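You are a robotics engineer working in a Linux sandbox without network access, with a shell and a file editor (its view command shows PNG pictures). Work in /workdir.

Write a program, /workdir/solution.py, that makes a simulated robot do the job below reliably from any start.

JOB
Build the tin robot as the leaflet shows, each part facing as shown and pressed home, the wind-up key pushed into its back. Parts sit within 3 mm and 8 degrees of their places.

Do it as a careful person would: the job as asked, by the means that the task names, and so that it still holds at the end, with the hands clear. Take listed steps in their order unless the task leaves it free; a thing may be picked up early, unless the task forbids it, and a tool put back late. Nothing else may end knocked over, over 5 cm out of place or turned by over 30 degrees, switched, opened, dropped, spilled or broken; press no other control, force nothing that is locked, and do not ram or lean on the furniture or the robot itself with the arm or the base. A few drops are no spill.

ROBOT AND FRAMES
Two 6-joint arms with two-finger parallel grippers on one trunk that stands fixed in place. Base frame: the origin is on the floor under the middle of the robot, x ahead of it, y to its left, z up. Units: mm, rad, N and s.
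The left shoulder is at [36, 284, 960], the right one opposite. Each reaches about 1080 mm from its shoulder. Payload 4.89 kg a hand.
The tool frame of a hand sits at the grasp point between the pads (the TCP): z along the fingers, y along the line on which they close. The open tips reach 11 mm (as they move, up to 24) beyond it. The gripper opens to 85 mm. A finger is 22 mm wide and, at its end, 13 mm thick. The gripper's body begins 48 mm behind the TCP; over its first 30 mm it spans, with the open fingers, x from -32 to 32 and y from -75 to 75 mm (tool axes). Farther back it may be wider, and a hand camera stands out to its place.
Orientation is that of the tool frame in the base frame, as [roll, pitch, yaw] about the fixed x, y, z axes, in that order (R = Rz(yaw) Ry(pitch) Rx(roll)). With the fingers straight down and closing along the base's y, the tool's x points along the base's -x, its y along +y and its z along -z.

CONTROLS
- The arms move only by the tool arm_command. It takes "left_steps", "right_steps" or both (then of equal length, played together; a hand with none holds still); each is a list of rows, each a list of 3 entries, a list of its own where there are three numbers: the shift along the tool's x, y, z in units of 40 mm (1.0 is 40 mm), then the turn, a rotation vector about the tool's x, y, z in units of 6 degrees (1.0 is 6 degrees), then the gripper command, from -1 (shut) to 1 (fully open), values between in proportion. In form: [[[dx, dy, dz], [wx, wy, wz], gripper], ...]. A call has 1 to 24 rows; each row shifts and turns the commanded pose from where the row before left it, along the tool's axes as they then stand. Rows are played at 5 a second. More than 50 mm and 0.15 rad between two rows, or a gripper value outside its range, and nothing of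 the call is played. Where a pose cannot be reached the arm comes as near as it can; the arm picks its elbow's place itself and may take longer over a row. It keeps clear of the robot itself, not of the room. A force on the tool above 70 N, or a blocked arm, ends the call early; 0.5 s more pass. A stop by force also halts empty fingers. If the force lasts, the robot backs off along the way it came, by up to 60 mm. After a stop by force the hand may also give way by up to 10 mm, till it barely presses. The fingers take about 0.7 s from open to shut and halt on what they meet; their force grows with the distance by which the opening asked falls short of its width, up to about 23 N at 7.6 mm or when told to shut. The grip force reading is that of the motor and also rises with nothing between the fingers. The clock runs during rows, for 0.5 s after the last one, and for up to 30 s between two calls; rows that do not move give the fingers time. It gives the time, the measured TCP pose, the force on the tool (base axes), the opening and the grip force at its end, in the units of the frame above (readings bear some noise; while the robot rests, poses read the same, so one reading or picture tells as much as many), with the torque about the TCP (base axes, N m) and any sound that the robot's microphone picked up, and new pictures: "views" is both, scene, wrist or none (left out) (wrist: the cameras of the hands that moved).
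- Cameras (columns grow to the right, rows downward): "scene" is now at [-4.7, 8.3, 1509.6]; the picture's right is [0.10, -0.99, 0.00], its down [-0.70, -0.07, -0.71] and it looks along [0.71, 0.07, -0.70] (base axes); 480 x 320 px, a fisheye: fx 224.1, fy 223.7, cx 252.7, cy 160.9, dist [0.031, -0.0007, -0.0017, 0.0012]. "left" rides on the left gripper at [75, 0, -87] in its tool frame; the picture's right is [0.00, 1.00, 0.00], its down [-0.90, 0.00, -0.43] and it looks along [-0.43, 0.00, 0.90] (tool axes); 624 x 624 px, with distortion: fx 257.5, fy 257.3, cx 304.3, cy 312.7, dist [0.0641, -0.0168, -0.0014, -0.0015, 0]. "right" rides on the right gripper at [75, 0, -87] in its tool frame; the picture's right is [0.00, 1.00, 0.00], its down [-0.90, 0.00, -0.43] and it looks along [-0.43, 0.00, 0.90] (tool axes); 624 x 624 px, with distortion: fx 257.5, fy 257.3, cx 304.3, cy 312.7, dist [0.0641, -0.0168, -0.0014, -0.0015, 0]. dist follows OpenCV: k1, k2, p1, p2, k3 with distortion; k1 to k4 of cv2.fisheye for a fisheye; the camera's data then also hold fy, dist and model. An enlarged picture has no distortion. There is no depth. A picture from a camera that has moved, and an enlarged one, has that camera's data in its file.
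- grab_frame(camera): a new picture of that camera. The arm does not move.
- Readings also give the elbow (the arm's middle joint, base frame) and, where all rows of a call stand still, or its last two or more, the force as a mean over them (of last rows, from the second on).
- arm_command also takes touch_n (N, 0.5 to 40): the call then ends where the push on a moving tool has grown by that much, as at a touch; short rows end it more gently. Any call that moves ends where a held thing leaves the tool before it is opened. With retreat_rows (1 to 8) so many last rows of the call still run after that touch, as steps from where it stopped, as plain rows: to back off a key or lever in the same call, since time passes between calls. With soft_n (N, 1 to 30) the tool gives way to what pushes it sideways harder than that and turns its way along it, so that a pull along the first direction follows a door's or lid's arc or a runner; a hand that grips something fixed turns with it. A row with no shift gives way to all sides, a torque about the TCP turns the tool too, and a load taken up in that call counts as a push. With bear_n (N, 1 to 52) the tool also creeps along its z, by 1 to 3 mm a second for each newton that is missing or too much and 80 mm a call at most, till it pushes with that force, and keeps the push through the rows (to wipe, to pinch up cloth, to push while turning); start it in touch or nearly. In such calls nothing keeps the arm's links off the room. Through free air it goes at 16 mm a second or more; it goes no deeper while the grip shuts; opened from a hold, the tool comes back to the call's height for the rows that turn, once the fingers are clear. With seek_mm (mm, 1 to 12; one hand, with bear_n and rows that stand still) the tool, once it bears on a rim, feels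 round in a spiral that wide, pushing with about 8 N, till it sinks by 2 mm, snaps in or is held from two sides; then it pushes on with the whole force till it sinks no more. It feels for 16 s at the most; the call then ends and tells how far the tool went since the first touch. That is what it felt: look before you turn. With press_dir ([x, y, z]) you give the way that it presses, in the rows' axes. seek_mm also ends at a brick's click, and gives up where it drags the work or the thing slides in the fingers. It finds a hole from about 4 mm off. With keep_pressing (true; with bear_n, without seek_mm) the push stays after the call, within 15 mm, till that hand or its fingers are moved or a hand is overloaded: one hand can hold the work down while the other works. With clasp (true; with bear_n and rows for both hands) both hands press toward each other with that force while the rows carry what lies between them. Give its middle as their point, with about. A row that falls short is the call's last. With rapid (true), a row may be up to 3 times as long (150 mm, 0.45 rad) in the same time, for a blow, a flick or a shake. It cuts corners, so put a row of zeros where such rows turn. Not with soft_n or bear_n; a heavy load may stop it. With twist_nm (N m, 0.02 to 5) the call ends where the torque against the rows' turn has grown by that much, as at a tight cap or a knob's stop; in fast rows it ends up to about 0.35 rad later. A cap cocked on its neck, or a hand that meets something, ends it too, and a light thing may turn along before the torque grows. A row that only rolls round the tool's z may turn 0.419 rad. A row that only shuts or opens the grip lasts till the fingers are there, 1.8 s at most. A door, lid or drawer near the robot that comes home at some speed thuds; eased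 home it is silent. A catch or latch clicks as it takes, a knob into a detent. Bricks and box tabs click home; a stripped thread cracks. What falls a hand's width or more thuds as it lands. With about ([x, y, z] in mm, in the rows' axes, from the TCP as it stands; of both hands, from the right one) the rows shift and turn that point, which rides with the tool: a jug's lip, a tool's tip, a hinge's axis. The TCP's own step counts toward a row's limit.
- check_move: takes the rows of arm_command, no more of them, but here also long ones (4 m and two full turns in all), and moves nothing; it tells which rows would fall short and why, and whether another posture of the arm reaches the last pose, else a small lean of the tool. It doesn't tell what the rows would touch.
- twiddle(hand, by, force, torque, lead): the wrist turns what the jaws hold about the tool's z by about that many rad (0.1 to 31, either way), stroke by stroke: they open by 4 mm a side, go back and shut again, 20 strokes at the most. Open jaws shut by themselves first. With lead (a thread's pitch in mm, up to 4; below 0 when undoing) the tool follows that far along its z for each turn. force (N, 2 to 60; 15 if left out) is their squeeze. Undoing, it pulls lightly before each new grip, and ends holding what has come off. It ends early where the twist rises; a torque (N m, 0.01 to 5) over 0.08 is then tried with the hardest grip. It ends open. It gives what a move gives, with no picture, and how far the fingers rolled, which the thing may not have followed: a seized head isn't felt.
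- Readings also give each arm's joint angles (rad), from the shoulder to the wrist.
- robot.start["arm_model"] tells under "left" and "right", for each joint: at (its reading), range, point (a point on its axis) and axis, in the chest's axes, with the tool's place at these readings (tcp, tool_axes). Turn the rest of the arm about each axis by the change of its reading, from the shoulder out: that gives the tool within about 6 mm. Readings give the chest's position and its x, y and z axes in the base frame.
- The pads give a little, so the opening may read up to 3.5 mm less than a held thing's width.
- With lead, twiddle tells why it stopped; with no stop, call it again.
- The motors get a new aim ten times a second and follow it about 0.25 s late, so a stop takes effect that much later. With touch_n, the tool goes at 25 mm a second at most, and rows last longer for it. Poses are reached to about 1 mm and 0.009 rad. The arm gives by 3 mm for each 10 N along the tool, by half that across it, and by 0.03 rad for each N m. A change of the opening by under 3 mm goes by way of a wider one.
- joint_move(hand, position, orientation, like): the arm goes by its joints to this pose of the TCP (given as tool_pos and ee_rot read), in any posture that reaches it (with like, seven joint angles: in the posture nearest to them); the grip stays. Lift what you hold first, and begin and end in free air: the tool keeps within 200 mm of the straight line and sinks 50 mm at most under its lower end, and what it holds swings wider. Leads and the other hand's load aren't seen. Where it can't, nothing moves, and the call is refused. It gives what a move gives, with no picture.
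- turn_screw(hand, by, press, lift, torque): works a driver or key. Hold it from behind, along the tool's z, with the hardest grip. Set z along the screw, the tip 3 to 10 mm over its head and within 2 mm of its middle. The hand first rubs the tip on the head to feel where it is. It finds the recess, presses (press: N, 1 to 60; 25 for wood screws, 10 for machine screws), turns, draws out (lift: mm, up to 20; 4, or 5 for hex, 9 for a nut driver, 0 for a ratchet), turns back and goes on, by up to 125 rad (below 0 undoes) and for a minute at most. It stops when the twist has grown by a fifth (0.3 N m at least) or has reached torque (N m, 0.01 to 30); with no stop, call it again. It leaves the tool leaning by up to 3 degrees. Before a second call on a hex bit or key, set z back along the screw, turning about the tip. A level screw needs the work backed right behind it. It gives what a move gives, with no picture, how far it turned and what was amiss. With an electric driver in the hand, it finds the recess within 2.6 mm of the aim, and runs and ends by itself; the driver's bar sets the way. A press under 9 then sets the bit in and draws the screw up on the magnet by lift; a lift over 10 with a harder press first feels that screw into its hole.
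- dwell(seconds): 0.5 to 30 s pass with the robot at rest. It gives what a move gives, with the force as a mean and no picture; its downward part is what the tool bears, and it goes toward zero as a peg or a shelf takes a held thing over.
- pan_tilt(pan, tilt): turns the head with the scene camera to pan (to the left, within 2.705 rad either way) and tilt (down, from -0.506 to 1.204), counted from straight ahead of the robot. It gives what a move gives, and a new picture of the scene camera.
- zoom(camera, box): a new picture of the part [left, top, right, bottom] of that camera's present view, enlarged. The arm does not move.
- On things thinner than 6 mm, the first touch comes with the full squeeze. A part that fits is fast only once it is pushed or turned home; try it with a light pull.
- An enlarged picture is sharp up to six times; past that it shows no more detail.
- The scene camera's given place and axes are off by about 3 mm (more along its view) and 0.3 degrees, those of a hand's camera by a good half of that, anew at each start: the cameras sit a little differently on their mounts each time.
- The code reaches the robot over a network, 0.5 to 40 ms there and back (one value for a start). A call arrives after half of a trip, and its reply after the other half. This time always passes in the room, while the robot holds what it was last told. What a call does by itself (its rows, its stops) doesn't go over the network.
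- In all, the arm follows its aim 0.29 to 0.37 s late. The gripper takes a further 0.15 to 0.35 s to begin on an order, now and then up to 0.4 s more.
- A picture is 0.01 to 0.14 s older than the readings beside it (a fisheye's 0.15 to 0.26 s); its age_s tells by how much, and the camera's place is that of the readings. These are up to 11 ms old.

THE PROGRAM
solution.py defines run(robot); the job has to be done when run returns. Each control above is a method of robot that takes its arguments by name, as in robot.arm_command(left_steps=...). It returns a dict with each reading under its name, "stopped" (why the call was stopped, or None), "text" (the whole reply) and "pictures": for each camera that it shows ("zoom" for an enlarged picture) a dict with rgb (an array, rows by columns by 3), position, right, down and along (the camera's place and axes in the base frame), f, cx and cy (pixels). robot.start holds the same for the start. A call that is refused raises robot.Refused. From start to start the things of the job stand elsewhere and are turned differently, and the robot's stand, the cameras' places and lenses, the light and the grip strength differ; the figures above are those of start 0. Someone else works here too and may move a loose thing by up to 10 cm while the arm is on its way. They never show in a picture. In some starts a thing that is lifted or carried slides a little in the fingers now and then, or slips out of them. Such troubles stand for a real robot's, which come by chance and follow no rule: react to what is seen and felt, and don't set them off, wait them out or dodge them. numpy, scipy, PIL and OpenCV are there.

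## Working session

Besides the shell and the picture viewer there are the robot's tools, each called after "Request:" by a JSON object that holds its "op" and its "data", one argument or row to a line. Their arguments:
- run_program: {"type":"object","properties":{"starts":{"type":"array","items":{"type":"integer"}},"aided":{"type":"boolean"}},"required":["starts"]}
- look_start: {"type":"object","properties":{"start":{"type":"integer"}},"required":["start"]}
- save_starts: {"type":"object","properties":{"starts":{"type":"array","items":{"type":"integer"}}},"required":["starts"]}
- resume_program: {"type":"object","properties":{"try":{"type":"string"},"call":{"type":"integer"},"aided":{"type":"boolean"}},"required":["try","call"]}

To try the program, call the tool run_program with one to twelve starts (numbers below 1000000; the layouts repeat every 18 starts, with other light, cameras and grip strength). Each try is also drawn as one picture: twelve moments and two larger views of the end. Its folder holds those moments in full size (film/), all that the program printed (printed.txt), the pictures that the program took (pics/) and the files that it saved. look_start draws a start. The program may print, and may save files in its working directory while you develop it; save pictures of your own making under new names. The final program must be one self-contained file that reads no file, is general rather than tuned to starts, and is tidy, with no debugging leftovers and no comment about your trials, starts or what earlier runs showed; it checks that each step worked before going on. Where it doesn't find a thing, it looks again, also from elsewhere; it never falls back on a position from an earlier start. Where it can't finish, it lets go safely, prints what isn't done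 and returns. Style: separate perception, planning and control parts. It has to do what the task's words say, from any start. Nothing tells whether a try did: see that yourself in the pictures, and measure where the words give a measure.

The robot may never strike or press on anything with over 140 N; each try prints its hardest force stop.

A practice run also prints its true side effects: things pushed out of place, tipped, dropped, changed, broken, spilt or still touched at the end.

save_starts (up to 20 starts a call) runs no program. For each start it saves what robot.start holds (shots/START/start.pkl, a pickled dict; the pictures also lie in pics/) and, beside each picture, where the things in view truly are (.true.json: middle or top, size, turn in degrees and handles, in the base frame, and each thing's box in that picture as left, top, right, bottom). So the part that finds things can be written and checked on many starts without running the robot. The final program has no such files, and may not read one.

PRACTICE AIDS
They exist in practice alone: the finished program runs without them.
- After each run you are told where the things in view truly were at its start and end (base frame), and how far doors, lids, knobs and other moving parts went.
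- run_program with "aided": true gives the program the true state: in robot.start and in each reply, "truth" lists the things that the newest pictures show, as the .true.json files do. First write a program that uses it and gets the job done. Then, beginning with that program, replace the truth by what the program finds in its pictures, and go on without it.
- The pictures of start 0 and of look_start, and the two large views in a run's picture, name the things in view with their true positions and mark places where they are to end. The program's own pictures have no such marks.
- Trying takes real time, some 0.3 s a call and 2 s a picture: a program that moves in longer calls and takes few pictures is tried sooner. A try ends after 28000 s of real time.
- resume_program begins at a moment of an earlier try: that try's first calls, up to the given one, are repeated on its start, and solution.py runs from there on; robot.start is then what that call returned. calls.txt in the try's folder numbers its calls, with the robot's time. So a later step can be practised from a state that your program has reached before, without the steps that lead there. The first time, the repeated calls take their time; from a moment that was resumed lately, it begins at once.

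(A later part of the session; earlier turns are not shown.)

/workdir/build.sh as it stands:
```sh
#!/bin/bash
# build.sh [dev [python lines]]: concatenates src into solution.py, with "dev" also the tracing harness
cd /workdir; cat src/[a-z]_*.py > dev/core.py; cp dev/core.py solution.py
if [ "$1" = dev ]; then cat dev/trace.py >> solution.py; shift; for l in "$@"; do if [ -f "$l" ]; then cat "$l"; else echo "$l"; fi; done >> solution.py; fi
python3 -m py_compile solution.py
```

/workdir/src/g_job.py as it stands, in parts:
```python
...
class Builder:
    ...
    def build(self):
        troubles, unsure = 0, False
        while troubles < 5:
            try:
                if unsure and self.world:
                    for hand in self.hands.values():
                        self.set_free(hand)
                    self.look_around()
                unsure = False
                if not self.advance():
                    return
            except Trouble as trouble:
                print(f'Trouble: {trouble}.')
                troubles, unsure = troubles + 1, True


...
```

```bash
cd /workdir && ls runs/024_start2 | head -30; wc -l runs/023_start2/calls.txt runs/024_start2/calls.txt; diff <(head -260 runs/023_start2/calls.txt) <(head -260 runs/024_start2/calls.txt) | head -40; cat runs/024_start2/trace.txt | cut -c1-220 | head -60
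```

```text
calls.txt
film
film.png
pics
printed.txt
s258.pkl
s274.pkl
s288.pkl
s307.pkl
solution.py
trace.txt
v
  302 runs/023_start2/calls.txt
  307 runs/024_start2/calls.txt
  609 total
30c30
< 30 79.9 s arm_command
---
> 30 79.8 s arm_command
34c34
< 34 87.3 s arm_command
---
> 34 87.2 s arm_command
75,76c75,76
< 75 177.3 s arm_command
< 76 178.7 s arm_command
---
> 75 177.2 s arm_command
> 76 178.6 s arm_command
83,260c83,260
< 83 193.0 s arm_command
< 84 198.3 s arm_command
< 85 200.9 s arm_command
< 86 200.9 s zoom
< 87 200.9 s zoom
< 88 202.9 s arm_command
< 89 205.3 s arm_command
< 90 206.9 s arm_command
< 91 208.9 s arm_command
< 92 210.1 s arm_command
< 93 210.1 s zoom
< 94 214.2 s arm_command
< 95 217.0 s arm_command
< 96 217.0 s zoom
< 97 221.3 s arm_command
< 98 222.8 s arm_command
< 99 224.4 s arm_command
< 100 226.1 s arm_command
< 101 229.4 s arm_command
< 102 231.0 s arm_command
< 103 232.2 s arm_command
< 104 232.2 s zoom
< 105 232.2 s zoom
< 106 234.7 s arm_command
< 107 234.7 s zoom
[536 c258] == state 9 key call 258 cpu 1
[539 c260]   fit take [0] key 0.60/287 [1.2 0.4 0. ] r[-0.  -0.  -2.6]
[546 c262]   took key right w 37.4 (38.8) tilt 0 [-0.3  0.   0.8] r[0. 0. 0.]
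[550 c264]    > r {'soft_n': 30, 'touch_n': 3} [1.  0.3 0.3] w 37.4 z 764.6 stopped in row 21 (right hand): the force on the t 
[558 c267]   fit put_down [1] key 0.59/286 [ 0.8 -0.2  0. ] r[0.  0.  0.1]
[570 c271]   fit take [2] key 0.49/292 [ 0.8 -0.5  0. ] r[-0.  -0.  -0.2]
[577 c273]   took key left w 37.1 (38.8) tilt 0 [0.3 0.  0.4] r[0. 0. 0.]
[577 c274]    > l {} [ 0.2  0.  -0.8] w 0.0 z 852.1 stopped in row 11 (left hand): the held thing left 
[580 c274] TROUBLE in go the left hand was stopped: stopped in row 11 (left hand): the held thing left the tool; the commanded pose is now the measured one
[580 c274] == state look_around call 274 cpu 4
[596 c288]   fit look_around [3, 4, 5, 6, 7, 8, 9, 10] toy 0.25/3442 [3.3 0.7 0. ] r[-0.   0.   4.7]
[596 c288] found beacon 756.8,-184.9,172; collar 878.0,84.8,-149; arm 731.9,-349.1,81; head 848.9,-12.5,169; arm 965.0,221.7,135; yoke 979.1,-96.5,-89; aerial 767.9,-234.1,-143; aerial 820.1,-300.2,29; key 737.3,-52.7,-1
[596 c288] == state 9 key call 288 cpu 14
[617 c292]   fit take [11] key 0.58/291 [0.7 0.  0. ] r[0.  0.  0.2]
[623 c294]   took key left w 37.7 (38.8) tilt 0 [-0.1  0.   0.8] r[0. 0. 0.]
[632 c298]   fit line_up [12, 13] toy 0.19/1056 [-0.3  0.2  0.1] r[ 0.1 -0.2 -0.6] | key 0.63/400 [ 1.   0.1 -0.3] r[-0.2 -0.2 -0.2]
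[632 c298]   fit line_up [12, 13] key 0.62/400 [ 0.  0. -0.] r[-0.1 -0.1 -0. ]
[632 c298] TROUBLE in line_up the toy or the held part is not as expected
[636 c300]    > l {'soft_n': 30, 'touch_n': 3} [0.7 0.6 2.2] w 37.7 z 824.6 stopped in row 6 (left hand): the force on the too 
[639 c301] TROUBLE in put_down something stands on the place
[640 c303]    > l {'soft_n': 30, 'touch_n': 3} [0.5 0.6 0.9] w 37.7 z 824.7 stopped in row 6 (left hand): the force on the too 
[644 c304] TROUBLE in put_down something stands on the place
[645 c306]    > l {'soft_n': 30, 'touch_n': 3} [0.1 0.4 0.9] w 37.7 z 824.8 stopped in row 6 (left hand): the force on the too 
[648 c307] TROUBLE in put_down something stands on the place
[648 c307] == state end call 307 cpu 18
[648 c307] toy [734.   59.8 740.1] r[  0.2  -0.1 -85.1]
```

View /workdir/runs/024_start2/film.png

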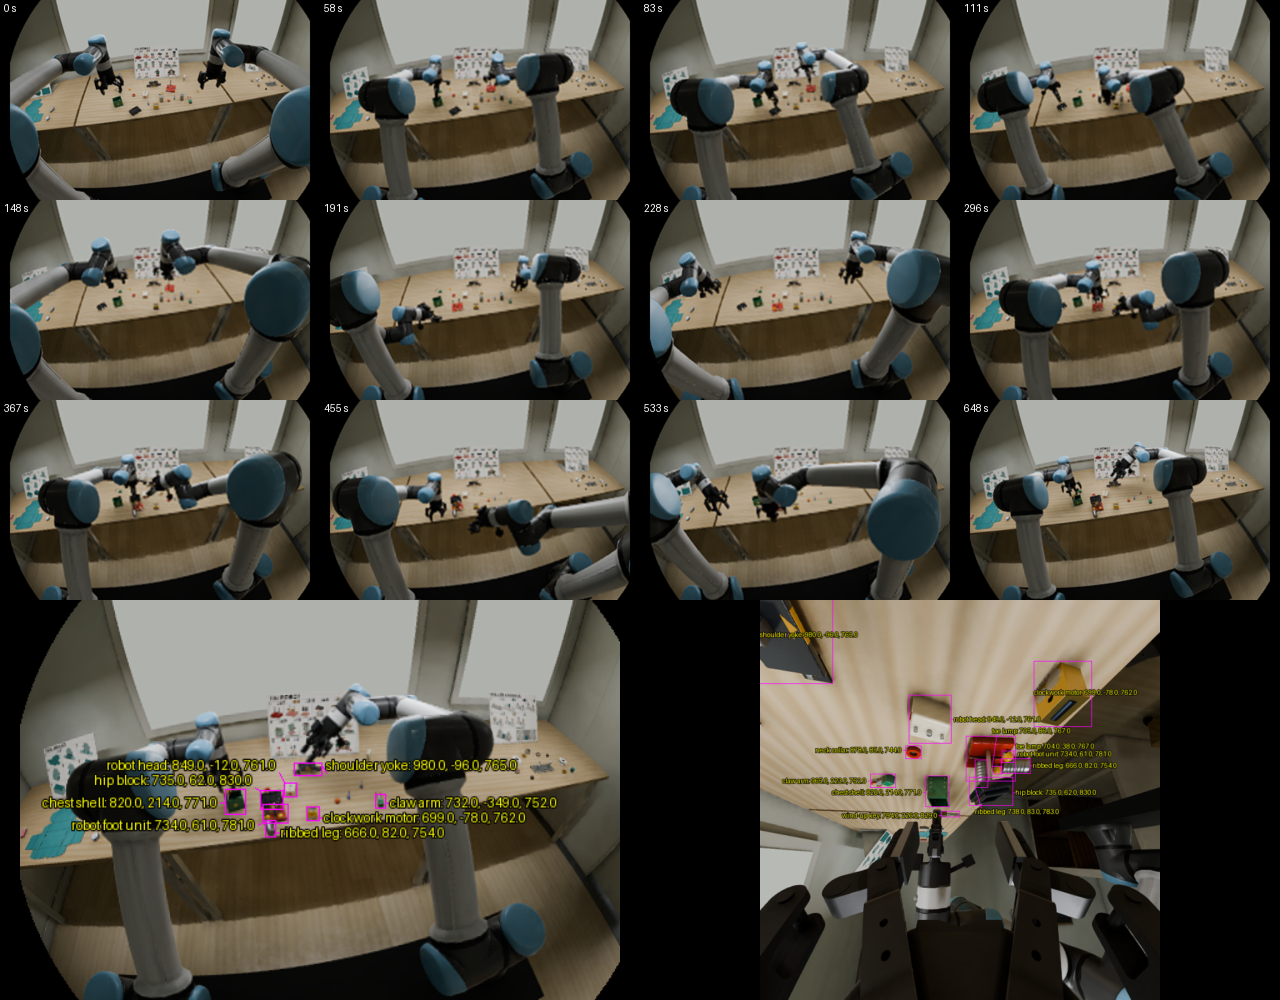

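```bash
cd /workdir && sed -i 's/while troubles < 5:/while troubles < 8:/' src/g_job.py && ./build.sh dev
```

```text
(no output)
```

Request:
{"op": "run_program", "data": {
  "starts": [0]
}}

```text
start 0: the program ran to its end; ended at 1140 s after 581 calls; force stops 0; side effects: tr head is still touched; picture: runs/025_start0/film.png
truly, at the start (base frame, mm): robot foot unit middle [818.0, -50.0, 781.0], turned 47.0 degrees; ribbed leg middle [708.0, 6.0, 767.0], turned 41.0 degrees; ribbed leg middle [702.0, -110.0, 767.0], turned 178.0 degrees; clockwork motor middle [674.0, -205.0, 762.0], turned 41.0 degrees; dial panel middle [748.0, -269.0, 761.0], turned -76.0 degrees; wind-up key middle [869.0, -268.0, 747.0], turned -54.0 degrees; neck collar middle [916.0, 71.0, 744.0], turned -17.0 degrees; toe lamp middle [686.0, 268.0, 747.0], turned 19.0 degrees; toe lamp middle [952.0, -361.0, 747.0], turned 169.0 degrees; hip block middle [718.0, 115.0, 752.0], turned 106.0 degrees; chest shell middle [832.0, 89.0, 771.0], turned 32.0 degrees; shoulder yoke middle [955.0, 179.0, 765.0], turned -108.0 degrees; claw arm middle [763.0, 250.0, 752.0], turned -99.0 degrees; claw arm middle [963.0, -284.0, 752.0], turned 58.0 degrees; robot head middle [791.0, -153.0, 761.0], turned 63.0 degrees; head beacon middle [939.0, -11.0, 749.0], turned -36.0 degrees
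truly, at the end (base frame, mm): robot foot unit middle [731.0, -16.0, 781.0], turned -89.0 degrees; ribbed leg middle [738.0, -38.0, 783.0], turned -17.0 degrees; ribbed leg middle [736.0, 6.0, 783.0], turned -99.0 degrees; clockwork motor middle [737.0, -16.0, 848.0], turned 92.0 degrees; dial panel middle [704.0, -17.0, 859.0], turned -89.0 degrees; wind-up key middle [763.0, -15.0, 855.0], turned -88.0 degrees; neck collar middle [736.0, -16.0, 901.0], turned -103.0 degrees; toe lamp middle [705.0, 6.0, 763.0], turned 34.0 degrees; toe lamp middle [706.0, -38.0, 763.0], turned 169.0 degrees; hip block middle [735.0, -16.0, 822.0], turned -89.0 degrees; chest shell middle [733.0, -16.0, 857.0], turned -89.0 degrees; shoulder yoke middle [737.0, -16.0, 892.0], turned -88.0 degrees; claw arm middle [709.0, 36.0, 884.0], turned -88.0 degrees; claw arm middle [713.0, -69.0, 884.0], turned -87.0 degrees; robot head middle [737.0, -16.0, 949.0], turned -88.0 degrees; head beacon middle [939.0, -11.0, 749.0], turned -36.0 degrees
Trouble: the feet is not where it was.
Trouble: the toy or the held part is not as expected.
Trouble: the head does not go in.
Trouble: the head does not go in.
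Trouble: the head does not go in.
Trouble: the head does not go in.
Trouble: the head does not go in.
Trouble: the head does not go in.
parts 14 time 1140.0 calls 581 cpu 249
```

```bash
cd /workdir; d=$(ls -d runs/*_start0 | tail -1); echo $d; sed -n '/state 8 panel/,$p' $d/trace.txt | cut -c1-200 | grep -v "fit put_down"
```

```text
runs/025_start0
[384 c177] == state 8 panel call 177 cpu 96
[392 c180]   fit take [58] panel 0.72/333 [-0.1 -0.2  0. ] r[-0.  -0.  -0.1]
[399 c182]   took panel right w 40.1 (40.2) tilt 0 [0.6 0.  0.2] r[0. 0. 0.]
[405 c186]   fit line_up [59, 60] toy 0.42/2038 [-0.8 -0.2  0.5] r[ 0.1 -0.1 -0.3] | panel 0.54/423 [-0.7 -0.2 -0.6] r[-0.1  1.4  0. ]
[405 c186]   fit line_up [59, 60] panel 0.54/424 [-0.  0.  0.] r[0.1 0.1 0.1]
[412 c188]   insert True [ 0.1 -0.  -0.1] r[0.1 0.2 0.2]
[415 c191]   fit inspect [61] toy 0.40/1263 [-0.6  0.5  0.2] r[0.1 0.  0.6]
[415 c191]   fit inspect [61] panel 0.61/285 [ 0.1 -0.4  0. ] r[ 0.6 -0.1 -0.5]
[415 c191] == state 9 key call 191 cpu 101
[424 c194]   fit take [62] key 0.51/292 [ 0.5 -0.   0. ] r[-0.   0.  -0.8]
[431 c196]   took key right w 37.6 (38.8) tilt 0 [0.6 0.  0.9] r[0. 0. 0.]
[434 c199]   fit line_up [63, 64] toy 0.48/974 [ 0.1 -0.3  0.2] r[ 0.1 -0.1 -0.2] | key 0.66/389 [ 0.1 -0.2 -0. ] r[ 0.  -0.1 -0.7]
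[434 c199]   fit line_up [63, 64] key 0.66/388 [ 0.  0. -0.] r[ 0.  -0.1 -0. ]
[440 c203]   fit line_up [65, 66] toy 0.48/905 [0.6 0.7 0.3] r[ 0.  -0.2  0.2] | key 0.64/291 [-0.3 -0.2  0.1] r[0.1 0.3 0. ]
[440 c203]   fit line_up [65, 66] key 0.64/291 [ 0.  0. -0.] r[ 0.  -0.1 -0. ]
[445 c204]   insert True [-0.1 -0.4 -0.1] r[ 0.1 -0.   0.1]
[447 c207]   fit inspect [67] toy 0.44/779 [-0.1 -1.  -0.1] r[ 0.1 -0.1  0.1]
[447 c207]   fit inspect [67] key 0.37/183 [-0.7 -0.9 -1.2] r[-3.5 -1.6 -1.7]
[447 c207] == state 10 yoke call 207 cpu 107
[452 c209]   fit take [68] yoke 0.58/510 [ 0.  -1.2 -0. ] r[-0.  -0.  -0.1]
[458 c211]   took yoke left w 9.8 (10.4) tilt 14 [ 0.2 -0.  -0.2] r[-0.  0. -0.]
[462 c213]    > l {'soft_n': 30, 'touch_n': 3} [-0.8 -0.6  0.2] w 9.8 z 798.3 stopped in row 21 (left hand): the force on the to 
[478 c219]   fit take [70] yoke 0.46/537 [-0.   0.1 -0. ] r[-0.  0.  0.]
[484 c221]   took yoke left w 9.8 (10.4) tilt 0 [-0.   0.   0.4] r[0. 0. 0.]
[488 c224]   fit line_up [71, 72] toy 0.38/1905 [ 1.2  1.5 -0. ] r[-0.1 -0.1  0.2] | yoke 0.52/813 [-0.4 -0.5 -0.1] r[ 0.6 -0.1  0.2]
[488 c224]   fit line_up [71, 72] yoke 0.52/813 [-0.  -0.1  0. ] r[-0.1  0.  -0. ]
[493 c226]    > l {'soft_n': 30, 'touch_n': 3} [-0.8 -0.6  1.3] w 9.8 z 924.4 stopped in row 13 (left hand): the force on the to 
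[496 c226]   insert True [-0.   0.2  2. ] r[0.3 0.  0.1]
[496 c227]    > l {'bear_n': 6} [-1.5 -0.4  4.2] w 9.8 z 923.2 heard: snap 
[501 c230]   fit inspect [73] toy 0.38/1383 [ 0.9 -0.5  0.4] r[-0.1 -0.  -0.1]
[501 c230]   fit inspect [73] yoke 0.58/503 [-0.1  0.1  0.1] r[0.2 0.  0.2]
[501 c230] == state 11 arm call 230 cpu 115
[511 c234]   fit take [74] arm 0.49/377 [ 0.8 -0.2  0. ] r[-0.  -0.   0.4]
[517 c236]   took arm left w 27.9 (27.8) tilt 0 [0.1 0.  0.4] r[0. 0. 0.]
[522 c240]   fit line_up [75, 76] toy 0.45/1512 [-0.7 -0.8  0.1] r[ 0.2 -0.3 -0. ] | arm 0.53/614 [-0.4  0.1  0.2] r[-0.4 -0.3 -0.3]
[522 c240]   fit line_up [75, 76] arm 0.53/612 [-0.1 -0.  -0. ] r[-0.   0.3 -0. ]
[526 c242]    > l {'soft_n': 30, 'touch_n': 3} [-0.9 -0.1 -0.9] w 27.9 z 913.1 heard: snap | stopped in row 10 (left hand): the force on the to 
[529 c242]   insert True [-0.3 -0.3  0.7] r[-0.  -0.   0.3]
[532 c245]   fit inspect [77] toy 0.42/873 [0.6 0.6 0.2] r[-0.  -0.1 -0.3]
[532 c245]   fit inspect [77] arm 0.52/315 [ 0.  -0.1  0.1] r[-0.2  0.3  0.2]
[532 c245] == state 12 arm call 245 cpu 120
[538 c248]   fit take [78] arm 0.50/382 [ 0.4 -0.6  0. ] r[-0.  -0.  -0.2]
[544 c250]   took arm right w 27.9 (27.8) tilt 0 [0.5 0.  0.5] r[0. 0. 0.]
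[555 c256]   fit line_up [79, 80] toy 0.38/1157 [-0.4  0.3  0.2] r[-0.2  0.1  1.1] | arm 0.49/612 [-1.1 -0.2  0.1] r[ 0.3 -0.5  0.4]
[555 c256]   fit line_up [79, 80] arm 0.49/613 [-0.1  0.1  0. ] r[0.1 0.3 0. ]
[558 c258]    > r {'soft_n': 30, 'touch_n': 3} [-1.2 -0.7 -0.5] w 27.9 z 912.9 heard: snap | stopped in row 10 (right hand): the force on the t 
[561 c258]   insert True [0.3 0.1 0.8] r[ 0.1 -0.3  0.4]
[564 c261]   fit inspect [81] toy 0.42/869 [-0.1 -1.2  0.4] r[-0.2 -0.1  0.1]
[564 c261]   fit inspect [81] arm 0.49/306 [-0.4 -0.1  0.3] r[0.2 0.2 0.2]
[564 c261] == state 13 collar call 261 cpu 125
[572 c264]   fit take [82] collar 0.76/111 [0.3 0.1 0. ] r[0. 0. 0.]
[578 c266]   took collar left w 28.0 (28.1) tilt 14 [0.4 0.  0.3] r[0. 0. 0.]
[581 c268]    > l {'soft_n': 30, 'touch_n': 3} [0.2 1.1 1.5] w 28.0 z 767.5 stopped in row 21 (left hand): the force on the to 
[594 c274]   fit take [84] collar 0.77/110 [ 0.4  0.2 -0. ] r[-0. -0. -0.]
[600 c276]   took collar left w 28.0 (28.1) tilt 0 [-0.4  0.   0.1] r[0. 0. 0.]
[605 c279]   fit line_up [85, 86] toy 0.41/1723 [ 0.4 -0.8  0.5] r[-0.1 -0.1 -0.3] | collar 0.70/160 [0.2 0.2 0.2] r[0.  0.  0.3]
[605 c279]   fit line_up [85, 86] collar 0.71/159 [-0.  0. -0.] r[ 0.2  0.1 -0.1]
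[611 c281]   insert True [-0.1 -0.   0.4] r[-0.3 -0.3 -0.1]
[614 c284]   fit inspect [87] toy 0.51/1093 [ 1.3  0.7 -0.1] r[-0.  -0.1  0.1]
[614 c284]   fit inspect [87] collar 0.68/117 [ 0.1 -0.   0.1] r[ 0.1  0.2 -0.4]
[614 c284] == state 14 head call 284 cpu 130
[621 c287]   fit take [88] head 0.54/383 [ 0.1 -0.3 -0. ] r[-0.  -0.  -0.4]
[627 c289]   took head right w 40.2 (39.6) tilt 0 [0.  0.  0.6] r[0. 0. 0.]
[635 c293]   fit line_up [89, 90] toy 0.31/1869 [-0.1 -1.   0.2] r[0.  0.1 0.5] | head 0.54/519 [-0.7 -0.3 -0.1] r[-0.1  0.2 -0.9]
[635 c293]   fit line_up [89, 90] head 0.55/519 [ 0. -0. -0.] r[ 0.  -0.1  0. ]
[635 c293] TROUBLE in line_up the toy or the held part is not as expected
[642 c296]    > r {'soft_n': 30, 'touch_n': 3} [ 0.5 -0.1  0.6] w 40.2 z 777.4 stopped in row 21 (right hand): the force on the t 
[650 c299] == state look_around call 299 cpu 134
[666 c313]   fit look_around [92, 93, 94, 95, 96, 97, 98, 99] toy 0.45/4601 [-0.9  0.8  0. ] r[ 0.  -0.  -0.7]
[666 c313] found beacon 938.6,-11.1,127; aerial 810.9,301.6,79; aerial 950.7,-126.3,147; head 794.2,-201.4,-87
[666 c313] == state 14 head call 313 cpu 143
[681 c316]   fit take [100] head 0.53/377 [ 0.6 -0.7  0. ] r[-0.   0.  -0.5]
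[688 c318]   took head right w 40.1 (39.6) tilt 0 [-0.7  0.   0.8] r[0. 0. 0.]
[692 c321]   fit line_up [101, 102] toy 0.41/1831 [ 0.3 -0.7  0.6] r[0.  0.1 0.5] | head 0.60/528 [ 0.3 -0.1 -0.1] r[ 0.1  0.3 -0.3]
[692 c321]   fit line_up [101, 102] head 0.61/528 [ 0. -0.  0.] r[0.1 0.  0.1]
[697 c325]    > r {'soft_n': 30, 'touch_n': 3} [ 0.8 -0.4 -2.6] w 40.1 z 950.0 stopped in row 6 (right hand): the force on the to 
[699 c326]    > r {'bear_n': 6} [-1.6 -0.5  5.1] w 40.1 z 948.7  
[701 c326]   insert False [0.2 0.1 6.2] r[-0.  -0.3  0.2]
[702 c329]   fit line_up [103, 104] toy 0.42/1796 [-0.4  0.2  0.5] r[0.  0.1 0. ] | head 0.58/528 [-0.3  0.1  0. ] r[-0.   0.1  0.1]
[702 c329]   fit line_up [103, 104] head 0.58/528 [ 0. -0. -0.] r[0. 0. 0.]
[706 c331]    > r {'soft_n': 30, 'touch_n': 3} [ 0.2 -0.2 -1.1] w 40.1 z 950.9 stopped in row 6 (right hand): the force on the to 
[708 c332]    > r {'bear_n': 6} [-0.9 -1.1  5.2] w 40.1 z 948.8  
[710 c333]    > r {'soft_n': 30, 'touch_n': 3} [-1.1  0.3  0.3] w 40.1 z 947.5 stopped in row 3 (right hand): the force on the to 
[711 c334]    > r {'bear_n': 6} [-0.6 -0.4  6. ] w 40.1 z 947.5  
[712 c334]   insert False [-0.1  0.2  5. ] r[0.3 0.2 0. ]
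[714 c337]   fit line_up [105, 106] toy 0.42/1805 [-0.3  0.1  0.6] r[-0.   0.1 -0. ] | head 0.60/527 [ 0.1 -0.1  0. ] r[-0.1 -0.  -0.1]
[714 c337]   fit line_up [105, 106] head 0.60/529 [ 0. -0.  0.] r[0.1 0.  0. ]
[720 c341]    > r {'soft_n': 30, 'touch_n': 3} [-0.4 -1.2 -2.9] w 40.1 z 950.1 stopped in row 7 (right hand): the force on the to 
[722 c342]    > r {'bear_n': 6} [-0.5 -0.7  5.3] w 40.1 z 948.5  
[724 c342]   insert False [0.1 0.2 5.9] r[-0.1  0.2 -0.2]
[725 c343] TROUBLE in fit_part the head does not go in
[729 c346]    > r {'soft_n': 30, 'touch_n': 3} [-0.9  0.4  1.1] w 40.1 z 777.1 stopped in row 20 (right hand): the force on the t 
[737 c349] == state look_around call 349 cpu 155
[753 c363]   fit look_around [108, 109, 110, 111, 112, 113, 114, 115] toy 0.46/4573 [-0.3  0.7  0. ] r[ 0.  -0.  -0.6]
[753 c363] found beacon 938.4,-10.9,127; aerial 810.7,301.5,79; aerial 951.0,-126.2,147; head 794.7,-198.4,-88
[753 c363] == state 14 head call 363 cpu 162
[766 c366]   fit take [116] head 0.53/377 [ 0.7 -1.  -0. ] r[-0.  -0.  -0.1]
[774 c369]   took head right w 39.8 (39.6) tilt 0 [0.6 0.  0.4] r[0. 0. 0.]
[778 c372]   fit line_up [117, 118] toy 0.43/1846 [ 0.5 -1.1  0.5] r[0.  0.1 0.5] | head 0.59/527 [-0.  -0.2 -0. ] r[ 0.   0.3 -0. ]
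[778 c372]   fit line_up [117, 118] head 0.59/527 [ 0. -0. -0.] r[0.1 0.1 0. ]
[784 c376]    > r {'soft_n': 30, 'touch_n': 3} [ 0.1  0.1 -3.4] w 39.8 z 949.7 stopped in row 7 (right hand): the force on the to 
[785 c377]    > r {'bear_n': 6} [-0.3 -0.4  5.6] w 39.8 z 947.9  
[787 c377]   insert False [0.1 0.3 5.8] r[ 0.5 -0.3  0.1]
[788 c380]   fit line_up [119, 120] toy 0.43/1779 [-0.2  0.2  0.7] r[0. 0. 0.] | head 0.60/529 [-0.   0.2 -0.1] r[ 0.1  0.1 -0. ]
[788 c380]   fit line_up [119, 120] head 0.60/530 [ 0. -0. -0.] r[ 0. -0.  0.]
[793 c382]    > r {'soft_n': 30, 'touch_n': 3} [-0.7  0.4 -2.4] w 39.8 z 950.3 stopped in row 6 (right hand): the force on the to 
[794 c383]    > r {'bear_n': 6} [-1.6 -1.3  5.1] w 39.8 z 948.3  
[796 c384]    > r {'soft_n': 30, 'touch_n': 3} [ 1.  -0.5 -1.5] w 39.8 z 946.9 stopped in row 3 (right hand): the force on the to 
[797 c385]    > r {'bear_n': 6} [-1.  -1.2  5.7] w 39.8 z 946.9  
[799 c385]   insert False [0.  0.2 4.7] r[ 0.1 -0.1  0.1]
[800 c388]   fit line_up [121, 122] toy 0.43/1779 [-0.1 -0.1  0.6] r[-0.   0.1 -0. ] | head 0.60/529 [ 0.1 -0.2  0.1] r[ 0.1 -0.1  0.1]
[800 c388]   fit line_up [121, 122] head 0.60/529 [ 0. -0.  0.] r[ 0. -0. -0.]
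[804 c390]    > r {'soft_n': 30, 'touch_n': 3} [ 0.6 -0.8 -2.7] w 39.8 z 950.2 stopped in row 6 (right hand): the force on the to 
[806 c391]    > r {'bear_n': 6} [-1.4 -0.6  3.7] w 39.8 z 948.2  
[808 c391]   insert False [0.2 0.3 6. ] r[ 0.2 -0.   0.1]
[809 c392] TROUBLE in fit_part the head does not go in
[813 c395]    > r {'soft_n': 30, 'touch_n': 3} [-0.1  1.   0.4] w 39.8 z 777.2 stopped in row 20 (right hand): the force on the t 
[821 c398] == state look_around call 398 cpu 173
[837 c412]   fit look_around [124, 125, 126, 127, 128, 129, 130, 131] toy 0.46/4628 [-0.7  0.8 -0. ] r[ 0.  -0.  -0.5]
[837 c412] found beacon 938.4,-11.1,127; aerial 810.7,301.3,79; aerial 950.9,-126.5,147; head 794.0,-197.9,-87
[837 c412] == state 14 head call 412 cpu 182
[852 c415]   fit take [132] head 0.56/383 [ 0.8 -0.7  0. ] r[-0.   0.  -0.4]
[858 c417]   took head right w 40.1 (39.6) tilt 0 [0.2 0.  0.1] r[0. 0. 0.]
[862 c420]   fit line_up [133, 134] toy 0.43/1810 [ 0.3 -0.8  0.6] r[-0.   0.1  0.5] | head 0.61/529 [-0.2  0.1 -0.3] r[0.4 0.3 0.1]
[862 c420]   fit line_up [133, 134] head 0.61/531 [ 0. -0. -0.] r[ 0. -0.  0.]
[867 c423]    > r {'soft_n': 30, 'touch_n': 3} [ 0.7 -0.3 -1.9] w 40.1 z 950.2 stopped in row 6 (right hand): the force on the to 
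[869 c424]    > r {'bear_n': 6} [-1.5 -0.2  5.4] w 40.1 z 948.2  
[871 c425]    > r {'soft_n': 30, 'touch_n': 3} [0.4 0.2 0.1] w 40.1 z 946.9 stopped in row 3 (right hand): the force on the to 
[872 c426]    > r {'bear_n': 6} [-1.4 -0.2  6.1] w 40.1 z 946.8  
[873 c426]   insert False [-0.1  0.1  5.2] r[-0.1  0.3  0.2]
[875 c429]   fit line_up [135, 136] toy 0.41/1763 [-0.3 -0.2  0.7] r[-0.   0.1 -0. ] | head 0.60/530 [ 0.4 -0.3  0.1] r[-0.1 -0.   0. ]
[875 c429]   fit line_up [135, 136] head 0.60/529 [ 0. -0.  0.] r[ 0.1 -0.   0. ]
[881 c433]    > r {'soft_n': 30, 'touch_n': 3} [ 1.5  0.8 -2.3] w 40.1 z 950.0 stopped in row 6 (right hand): the force on the to 
[882 c434]    > r {'bear_n': 6} [ 0.  -0.8  4.8] w 40.1 z 948.2  
[884 c434]   insert False [0.1 0.4 6.5] r[ 0.2 -0.2  0.3]
[886 c437]   fit line_up [137, 138] toy 0.41/1776 [-0.   0.3  0.6] r[ 0.  -0.   0.1] | head 0.60/528 [-0.1  0.1 -0.3] r[-0.  -0.1 -0. ]
[886 c437]   fit line_up [137, 138] head 0.60/529 [ 0. -0.  0.] r[ 0. -0.  0.]
[890 c439]    > r {'soft_n': 30, 'touch_n': 3} [-0.5 -0.5 -2.7] w 40.1 z 949.2 stopped in row 7 (right hand): the force on the to 
[892 c440]    > r {'bear_n': 6} [-0.7 -0.4  4.7] w 40.1 z 947.5  
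[893 c440]   insert False [0.3 0.5 6.2] r[-0.   0.4 -0.2]
[895 c441] TROUBLE in fit_part the head does not go in
[898 c444]    > r {'soft_n': 30, 'touch_n': 3} [0.8 0.2 1.8] w 40.1 z 776.4 stopped in row 20 (right hand): the force on the t 
[906 c447] == state look_around call 447 cpu 193
[922 c461]   fit look_around [140, 141, 142, 143, 144, 145, 146, 147] toy 0.46/4604 [-0.6  0.4  0. ] r[-0.   0.  -0.5]
[922 c461] found beacon 938.4,-10.7,127; aerial 811.0,301.4,79; aerial 951.0,-126.3,147; head 794.3,-199.5,-88
[922 c461] == state 14 head call 461 cpu 201
[936 c464]   fit take [148] head 0.57/382 [ 0.2 -0.4  0. ] r[-0.  -0.  -0.3]
[944 c467]   took head right w 40.1 (39.6) tilt 0 [0.4 0.  0.5] r[0. 0. 0.]
[948 c470]   fit line_up [149, 150] toy 0.41/1822 [ 0.3 -0.8  0.5] r[-0.1  0.1  0.5] | head 0.58/526 [ 0.2  0.1 -0. ] r[-0.2 -0.2 -0.1]
[948 c470]   fit line_up [149, 150] head 0.59/525 [ 0. -0.  0.] r[ 0.1 -0.   0. ]
[952 c472]    > r {'soft_n': 30, 'touch_n': 3} [-0.4  0.4 -3.5] w 40.1 z 950.0 stopped in row 7 (right hand): the force on the to 
[954 c473]    > r {'bear_n': 6} [-1.4 -0.7  4.6] w 40.1 z 948.1  
[956 c473]   insert False [-0.1  0.2  6. ] r[ 0.2 -0.1  0.1]
[957 c476]   fit line_up [151, 152] toy 0.42/1758 [-0.4  0.2  0.5] r[0.  0.1 0. ] | head 0.60/528 [ 0.1 -0.2 -0. ] r[0.1 0.1 0.1]
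[957 c476]   fit line_up [151, 152] head 0.60/527 [ 0. -0.  0.] r[ 0.  0. -0.]
[961 c478]    > r {'soft_n': 30, 'touch_n': 3} [ 1.1 -1.4 -1.4] w 40.1 z 951.0 stopped in row 7 (right hand): the force on the to 
[963 c479]    > r {'bear_n': 6} [-0.6 -0.8  4.2] w 40.1 z 948.7  
[964 c480]    > r {'soft_n': 30, 'touch_n': 3} [ 0.2 -0.2 -1.1] w 40.1 z 947.3 stopped in row 4 (right hand): the force on the to 
[966 c481]    > r {'bear_n': 6} [-1.8 -1.6  5.1] w 40.1 z 947.3  
[967 c481]   insert False [0.2 0.2 5.2] r[ 0.1 -0.1 -0. ]
[969 c484]   fit line_up [153, 154] toy 0.41/1753 [-0.   0.   0.5] r[-0.  0.  0.] | head 0.60/528 [-0.1 -0.1 -0.1] r[0.  0.1 0. ]
[969 c484]   fit line_up [153, 154] head 0.60/528 [ 0. -0.  0.] r[ 0.  0. -0.]
[973 c486]    > r {'soft_n': 30, 'touch_n': 3} [-0.3 -0.8 -4.5] w 40.1 z 949.7 stopped in row 6 (right hand): the force on the to 
[975 c487]    > r {'bear_n': 6} [-1.5 -1.   4.5] w 40.1 z 948.4  
[976 c487]   insert False [0.1 0.3 6.4] r[-0.1  0.3 -0.1]
[978 c488] TROUBLE in fit_part the head does not go in
[982 c491]    > r {'soft_n': 30, 'touch_n': 3} [-0.5 -0.9 -0.9] w 40.1 z 777.0 stopped in row 20 (right hand): the force on the t 
[990 c494] == state look_around call 494 cpu 212
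[1005 c508]   fit look_around [156, 157, 158, 159, 160, 161, 162, 163] toy 0.45/4579 [-0.3  0.7  0. ] r[-0.  -0.  -0.4]
[1005 c508] found beacon 938.4,-11.0,127; aerial 811.0,301.2,79; aerial 950.7,-126.3,147; head 795.3,-199.4,-87
[1005 c508] == state 14 head call 508 cpu 221
[1019 c511]   fit take [164] head 0.54/373 [ 0.  -0.8 -0. ] r[ 0.  -0.  -0.5]
[1026 c513]   took head right w 39.9 (39.6) tilt 0 [-0.2  0.   0.3] r[0. 0. 0.]
[1030 c516]   fit line_up [165, 166] toy 0.41/1841 [ 0.1 -1.   0.7] r[-0.   0.   0.4] | head 0.61/527 [ 0.1 -0.2 -0.2] r[-0.1  0.2 -0.1]
[1030 c516]   fit line_up [165, 166] head 0.61/525 [ 0. -0.  0.] r[0.  0.  0.1]
[1036 c520]    > r {'soft_n': 30, 'touch_n': 3} [-0.1 -0.3 -3.7] w 39.9 z 948.6 stopped in row 7 (right hand): the force on the to 
[1038 c521]    > r {'bear_n': 6} [-0.6 -0.7  5.4] w 39.9 z 947.8  
[1040 c521]   insert False [0.  0.3 5.9] r[ 0.2 -0.1 -0.1]
[1041 c524]   fit line_up [167, 168] toy 0.42/1781 [-0.1  0.3  0.8] r[0.  0.  0.1] | head 0.60/530 [ 0.  0. -0.] r[-0.1 -0.   0.1]
[1041 c524]   fit line_up [167, 168] head 0.60/530 [ 0. -0.  0.] r[0.2 0.  0.1]
[1045 c526]    > r {'soft_n': 30, 'touch_n': 3} [ 0.3 -0.3 -3.6] w 39.9 z 949.3 stopped in row 6 (right hand): the force on the to 
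[1047 c527]    > r {'bear_n': 6} [-0.8 -0.3  5. ] w 39.9 z 947.9  
[1048 c527]   insert False [0.2 0.4 5.9] r[0.1 0.  0.2]
[1050 c530]   fit line_up [169, 170] toy 0.41/1800 [0.2 0.2 0.7] r[ 0.  0. -0.] | head 0.59/528 [-0.5 -0.2  0. ] r[ 0.   0.  -0.3]
[1050 c530]   fit line_up [169, 170] head 0.60/530 [ 0. -0.  0.] r[0.1 0.  0.1]
[1054 c532]    > r {'soft_n': 30, 'touch_n': 3} [ 0.4  0.9 -2.3] w 39.9 z 949.3 stopped in row 6 (right hand): the force on the to 
[1056 c533]    > r {'bear_n': 6} [-1.3 -0.4  4.7] w 39.9 z 947.8  
[1057 c533]   insert False [-0.2  0.4  5.9] r[ 0.1 -0.1  0.1]
[1059 c534] TROUBLE in fit_part the head does not go in
[1063 c537]    > r {'soft_n': 30, 'touch_n': 3} [0.4 0.5 0.2] w 39.9 z 776.8 stopped in row 20 (right hand): the force on the t 
[1071 c540] == state look_around call 540 cpu 231
[1086 c554]   fit look_around [172, 173, 174, 175, 176, 177, 178, 179] toy 0.46/4572 [-0.6  0.7  0. ] r[ 0.  -0.  -0.4]
[1086 c554] found beacon 938.3,-11.0,127; aerial 810.9,301.5,79; aerial 950.9,-126.3,147; head 795.6,-199.6,-86
[1086 c554] == state 14 head call 554 cpu 239
[1100 c557]   fit take [180] head 0.54/376 [-0.1 -0.7 -0. ] r[-0.   0.  -1.6]
[1108 c560]   took head right w 40.0 (39.6) tilt 0 [0.2 0.  0.1] r[0. 0. 0.]
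[1112 c563]   fit line_up [181, 182] toy 0.41/1821 [ 0.7 -0.9  0.6] r[-0.   0.   0.4] | head 0.60/528 [ 0.5 -0.2 -0.3] r[ 0.1  0.1 -0.3]
[1112 c563]   fit line_up [181, 182] head 0.61/529 [ 0. -0. -0.] r[0.1 0.1 0. ]
[1117 c567]    > r {'soft_n': 30, 'touch_n': 3} [ 0.  -0.2 -3.9] w 40.0 z 949.7 stopped in row 7 (right hand): the force on the to 
[1119 c568]    > r {'bear_n': 6} [-1.6  0.   7. ] w 40.0 z 947.9  
[1121 c568]   insert False [-0.1  0.1  6.3] r[ 0.1 -0.   0.1]
[1122 c571]   fit line_up [183, 184] toy 0.41/1751 [-0.6  0.3  0.7] r[ 0.   0.1 -0. ] | head 0.59/528 [-0.3  0.1  0.1] r[-0.1  0.1 -0. ]
[1122 c571]   fit line_up [183, 184] head 0.59/529 [ 0. -0.  0.] r[ 0.2 -0.   0. ]
[1126 c573]    > r {'soft_n': 30, 'touch_n': 3} [-0.3 -0.3 -3. ] w 40.0 z 949.9 stopped in row 6 (right hand): the force on the to 
[1127 c574]    > r {'bear_n': 6} [-1.1 -0.6  4.8] w 40.0 z 948.0  
[1129 c574]   insert False [0.2 0.2 6.3] r[-0.  -0.1  0.1]
[1130 c577]   fit line_up [185, 186] toy 0.41/1780 [0.1 0.1 0.8] r[ 0. -0.  0.] | head 0.60/528 [-0.1  0.   0.1] r[0.2 0.  0. ]
[1130 c577]   fit line_up [185, 186] head 0.60/529 [ 0. -0.  0.] r[ 0. -0.  0.]
[1135 c579]    > r {'soft_n': 30, 'touch_n': 3} [ 0.7 -0.9 -4.4] w 40.0 z 949.3 stopped in row 7 (right hand): the force on the to 
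[1137 c580]    > r {'bear_n': 6} [-2.2 -0.1  3.8] w 40.0 z 948.0  
[1138 c580]   insert False [-0.   0.2  6. ] r[ 0.1 -0.1  0.1]
[1140 c581] TROUBLE in fit_part the head does not go in
[1140 c581] == state end call 581 cpu 249
[1140 c581] toy [730.6 -16.4 740.8] r[  0.    0.  -87.7]
```

```bash
cd /workdir; d=runs/025_start0; sed -n '1,/state 8 panel/p' $d/trace.txt | cut -c1-330 | grep -v "fit put_down\|fit inspect.*toy\|r\[.*\]$" | head -70; sed -n '1,/state 1 lamp/p' $d/trace.txt | grep "fit\|TROU" | cut -c1-150;  python3 dev/ov.py $d "[89,90,101,102]" 2 600
```

```text
[10 c12]   calib {'left': '[-0.7  0.9 -0. ] [0.07, 0.13, -0.14] -3.6', 'right': '[ 1.1 -2.   2.8] [-0.18, -0.04, -0.22] 2.6'} shares bea69 key36 pan52 lam76 arm45 aer67 arm52 lam65 hea54 hip61 aer64 yok52 leg51 col68 fee53 che44 leg49 mot61
[66 c25]   calib {'left': '[-0.8  0.4 -0.4] [-0.01, 0.21, -0.12] -2.6', 'right': '[ 1.6 -0.9  3.3] [-0.1, -0.05, -0.24] 2.1'} shares bea66 key36 pan51 lam76 arm45 aer69 arm54 lam65 hea49 hip55 aer66 yok51 leg44 col59 fee31 che40 leg46 mot60
[89 c31] found beacon 938.7,-11.2,127; key 868.7,-267.7,-55; panel 747.4,-268.5,-76; lamp 684.9,268.4,138; arm 962.9,-283.8,58; aerial 810.7,301.5,79; arm 762.7,250.6,-99; lamp 951.7,-361.2,152; head 791.3,-152.9,64; hip 717.3,115.1,106; aerial 950.8,-126.2,147; yoke 953.6,179.1,-108; leg 701.6,-109.7,-171; collar 915.3,71.3,-15
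[89 c31] == state foundation call 31 cpu 50
[104 c38]    > l {'soft_n': 30, 'touch_n': 3} [0.3 0.8 0.1] w 28.4 z 794.2 stopped in row 21 (left hand): the force on the to 
[115 c43] TROUBLE in take the feet is not where it was
[115 c43] == state look_around call 43 cpu 52
[130 c57] found beacon 938.3,-10.9,127; key 868.0,-267.8,-54; panel 747.3,-268.4,-76; lamp 684.9,268.9,138; arm 962.6,-283.7,58; aerial 810.9,301.7,79; arm 762.2,251.1,-100; lamp 951.3,-360.9,152; head 791.4,-153.5,64; hip 717.3,114.8,106; aerial 951.2,-126.3,147; yoke 953.7,179.9,-108; leg 701.6,-109.5,-171; collar 915.0,71.4,-
[130 c57] == state foundation call 57 cpu 61
[156 c65]    > l {'soft_n': 30, 'touch_n': 3} [ 0.8  0.4 -2.6] w 52.2 z 821.7 stopped in row 20 (left hand): the force on the to 
[164 c68] == state 1 lamp call 68 cpu 63
[188 c79]    > l {'soft_n': 30, 'touch_n': 3} [1.1 0.  0.3] w 17.9 z 784.2 stopped in row 9 (left hand): the force on the too 
[190 c80]    > l {'bear_n': 6} [-0.8  0.   6.2] w 17.9 z 784.0  
[192 c81]    > l {'bear_n': 9} [-0.1  0.   7.5] w 17.9 z 783.9  
[194 c82]    > l {'bear_n': 12} [-3.1  1.7 12.9] w 17.9 z 782.9 heard: snap 
[198 c85] == state 2 lamp call 85 cpu 65
[223 c98]    > r {'soft_n': 30, 'touch_n': 3} [ 0.3 -0.2  1. ] w 18.1 z 784.2 stopped in row 9 (right hand): the force on the to 
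[225 c99]    > r {'bear_n': 6} [-1.   0.1  6.6] w 18.1 z 784.0  
[227 c100]    > r {'bear_n': 9} [ 1.1 -0.6  7.2] w 18.1 z 783.9  
[228 c101]    > r {'bear_n': 12} [-4.3 -1.2 12.1] w 18.1 z 782.8 heard: snap 
[233 c104] == state 3 leg call 104 cpu 68
[252 c114]    > r {'soft_n': 30, 'touch_n': 3} [ 0.8 -0.2  0.8] w 29.6 z 809.8 stopped in row 23 (right hand): the force on the t 
[260 c117] == state 4 leg call 117 cpu 73
[280 c127]    > l {'soft_n': 30, 'touch_n': 3} [-0.1 -0.7  0.5] w 28.4 z 810.4 stopped in row 24 (left hand): the force on the to 
[288 c130] == state 5 hip call 130 cpu 79
[314 c143]    > l {'soft_n': 30, 'touch_n': 3} [-0.2 -0.6  0.1] w 56.5 z 844.0 stopped in row 6 (left hand): the force on the too 
[315 c144]    > l {'bear_n': 6} [-1.9  0.8  2. ] w 56.5 z 833.3 heard: snap 
[319 c147] == state 6 motor call 147 cpu 83
[342 c157]    > r {'soft_n': 30, 'touch_n': 3} [-0.4  0.5  0.9] w 27.8 z 872.3 stopped in row 8 (right hand): the force on the to 
[347 c160] == state 7 chest call 160 cpu 87
[378 c173]    > l {'soft_n': 30, 'touch_n': 3} [ 0.9 -1.   0. ] w 49.8 z 896.9 stopped in row 6 (left hand): the force on the too 
[379 c174]    > l {'bear_n': 6} [-0.5  0.1  5.7] w 49.8 z 890.5 heard: snap 
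[384 c177] == state 8 panel call 177 cpu 96
[95 c34]   fit take [17] leg 0.48/204 [-0.   0.3 -0. ] r[-0. -0.  0.]
[112 c41]   fit put_down [18] leg 0.48/207 [ 1.2 -0.6 -0. ] r[-0. -0.  0.]
[115 c43]   fit take [19] feet 0.04/862 [-1.2 -0.2 -0. ] r[ 0.  -0.   1.3]
[115 c43] TROUBLE in take the feet is not where it was
[143 c60]   fit take [28] feet 0.54/858 [-0.2  0.1 -0. ] r[ 0.  -0.  -0.1]
[164 c68]   fit put_down [29] feet 0.60/862 [ 0.8  0.2 -0. ] r[0.  0.  0.2]
```

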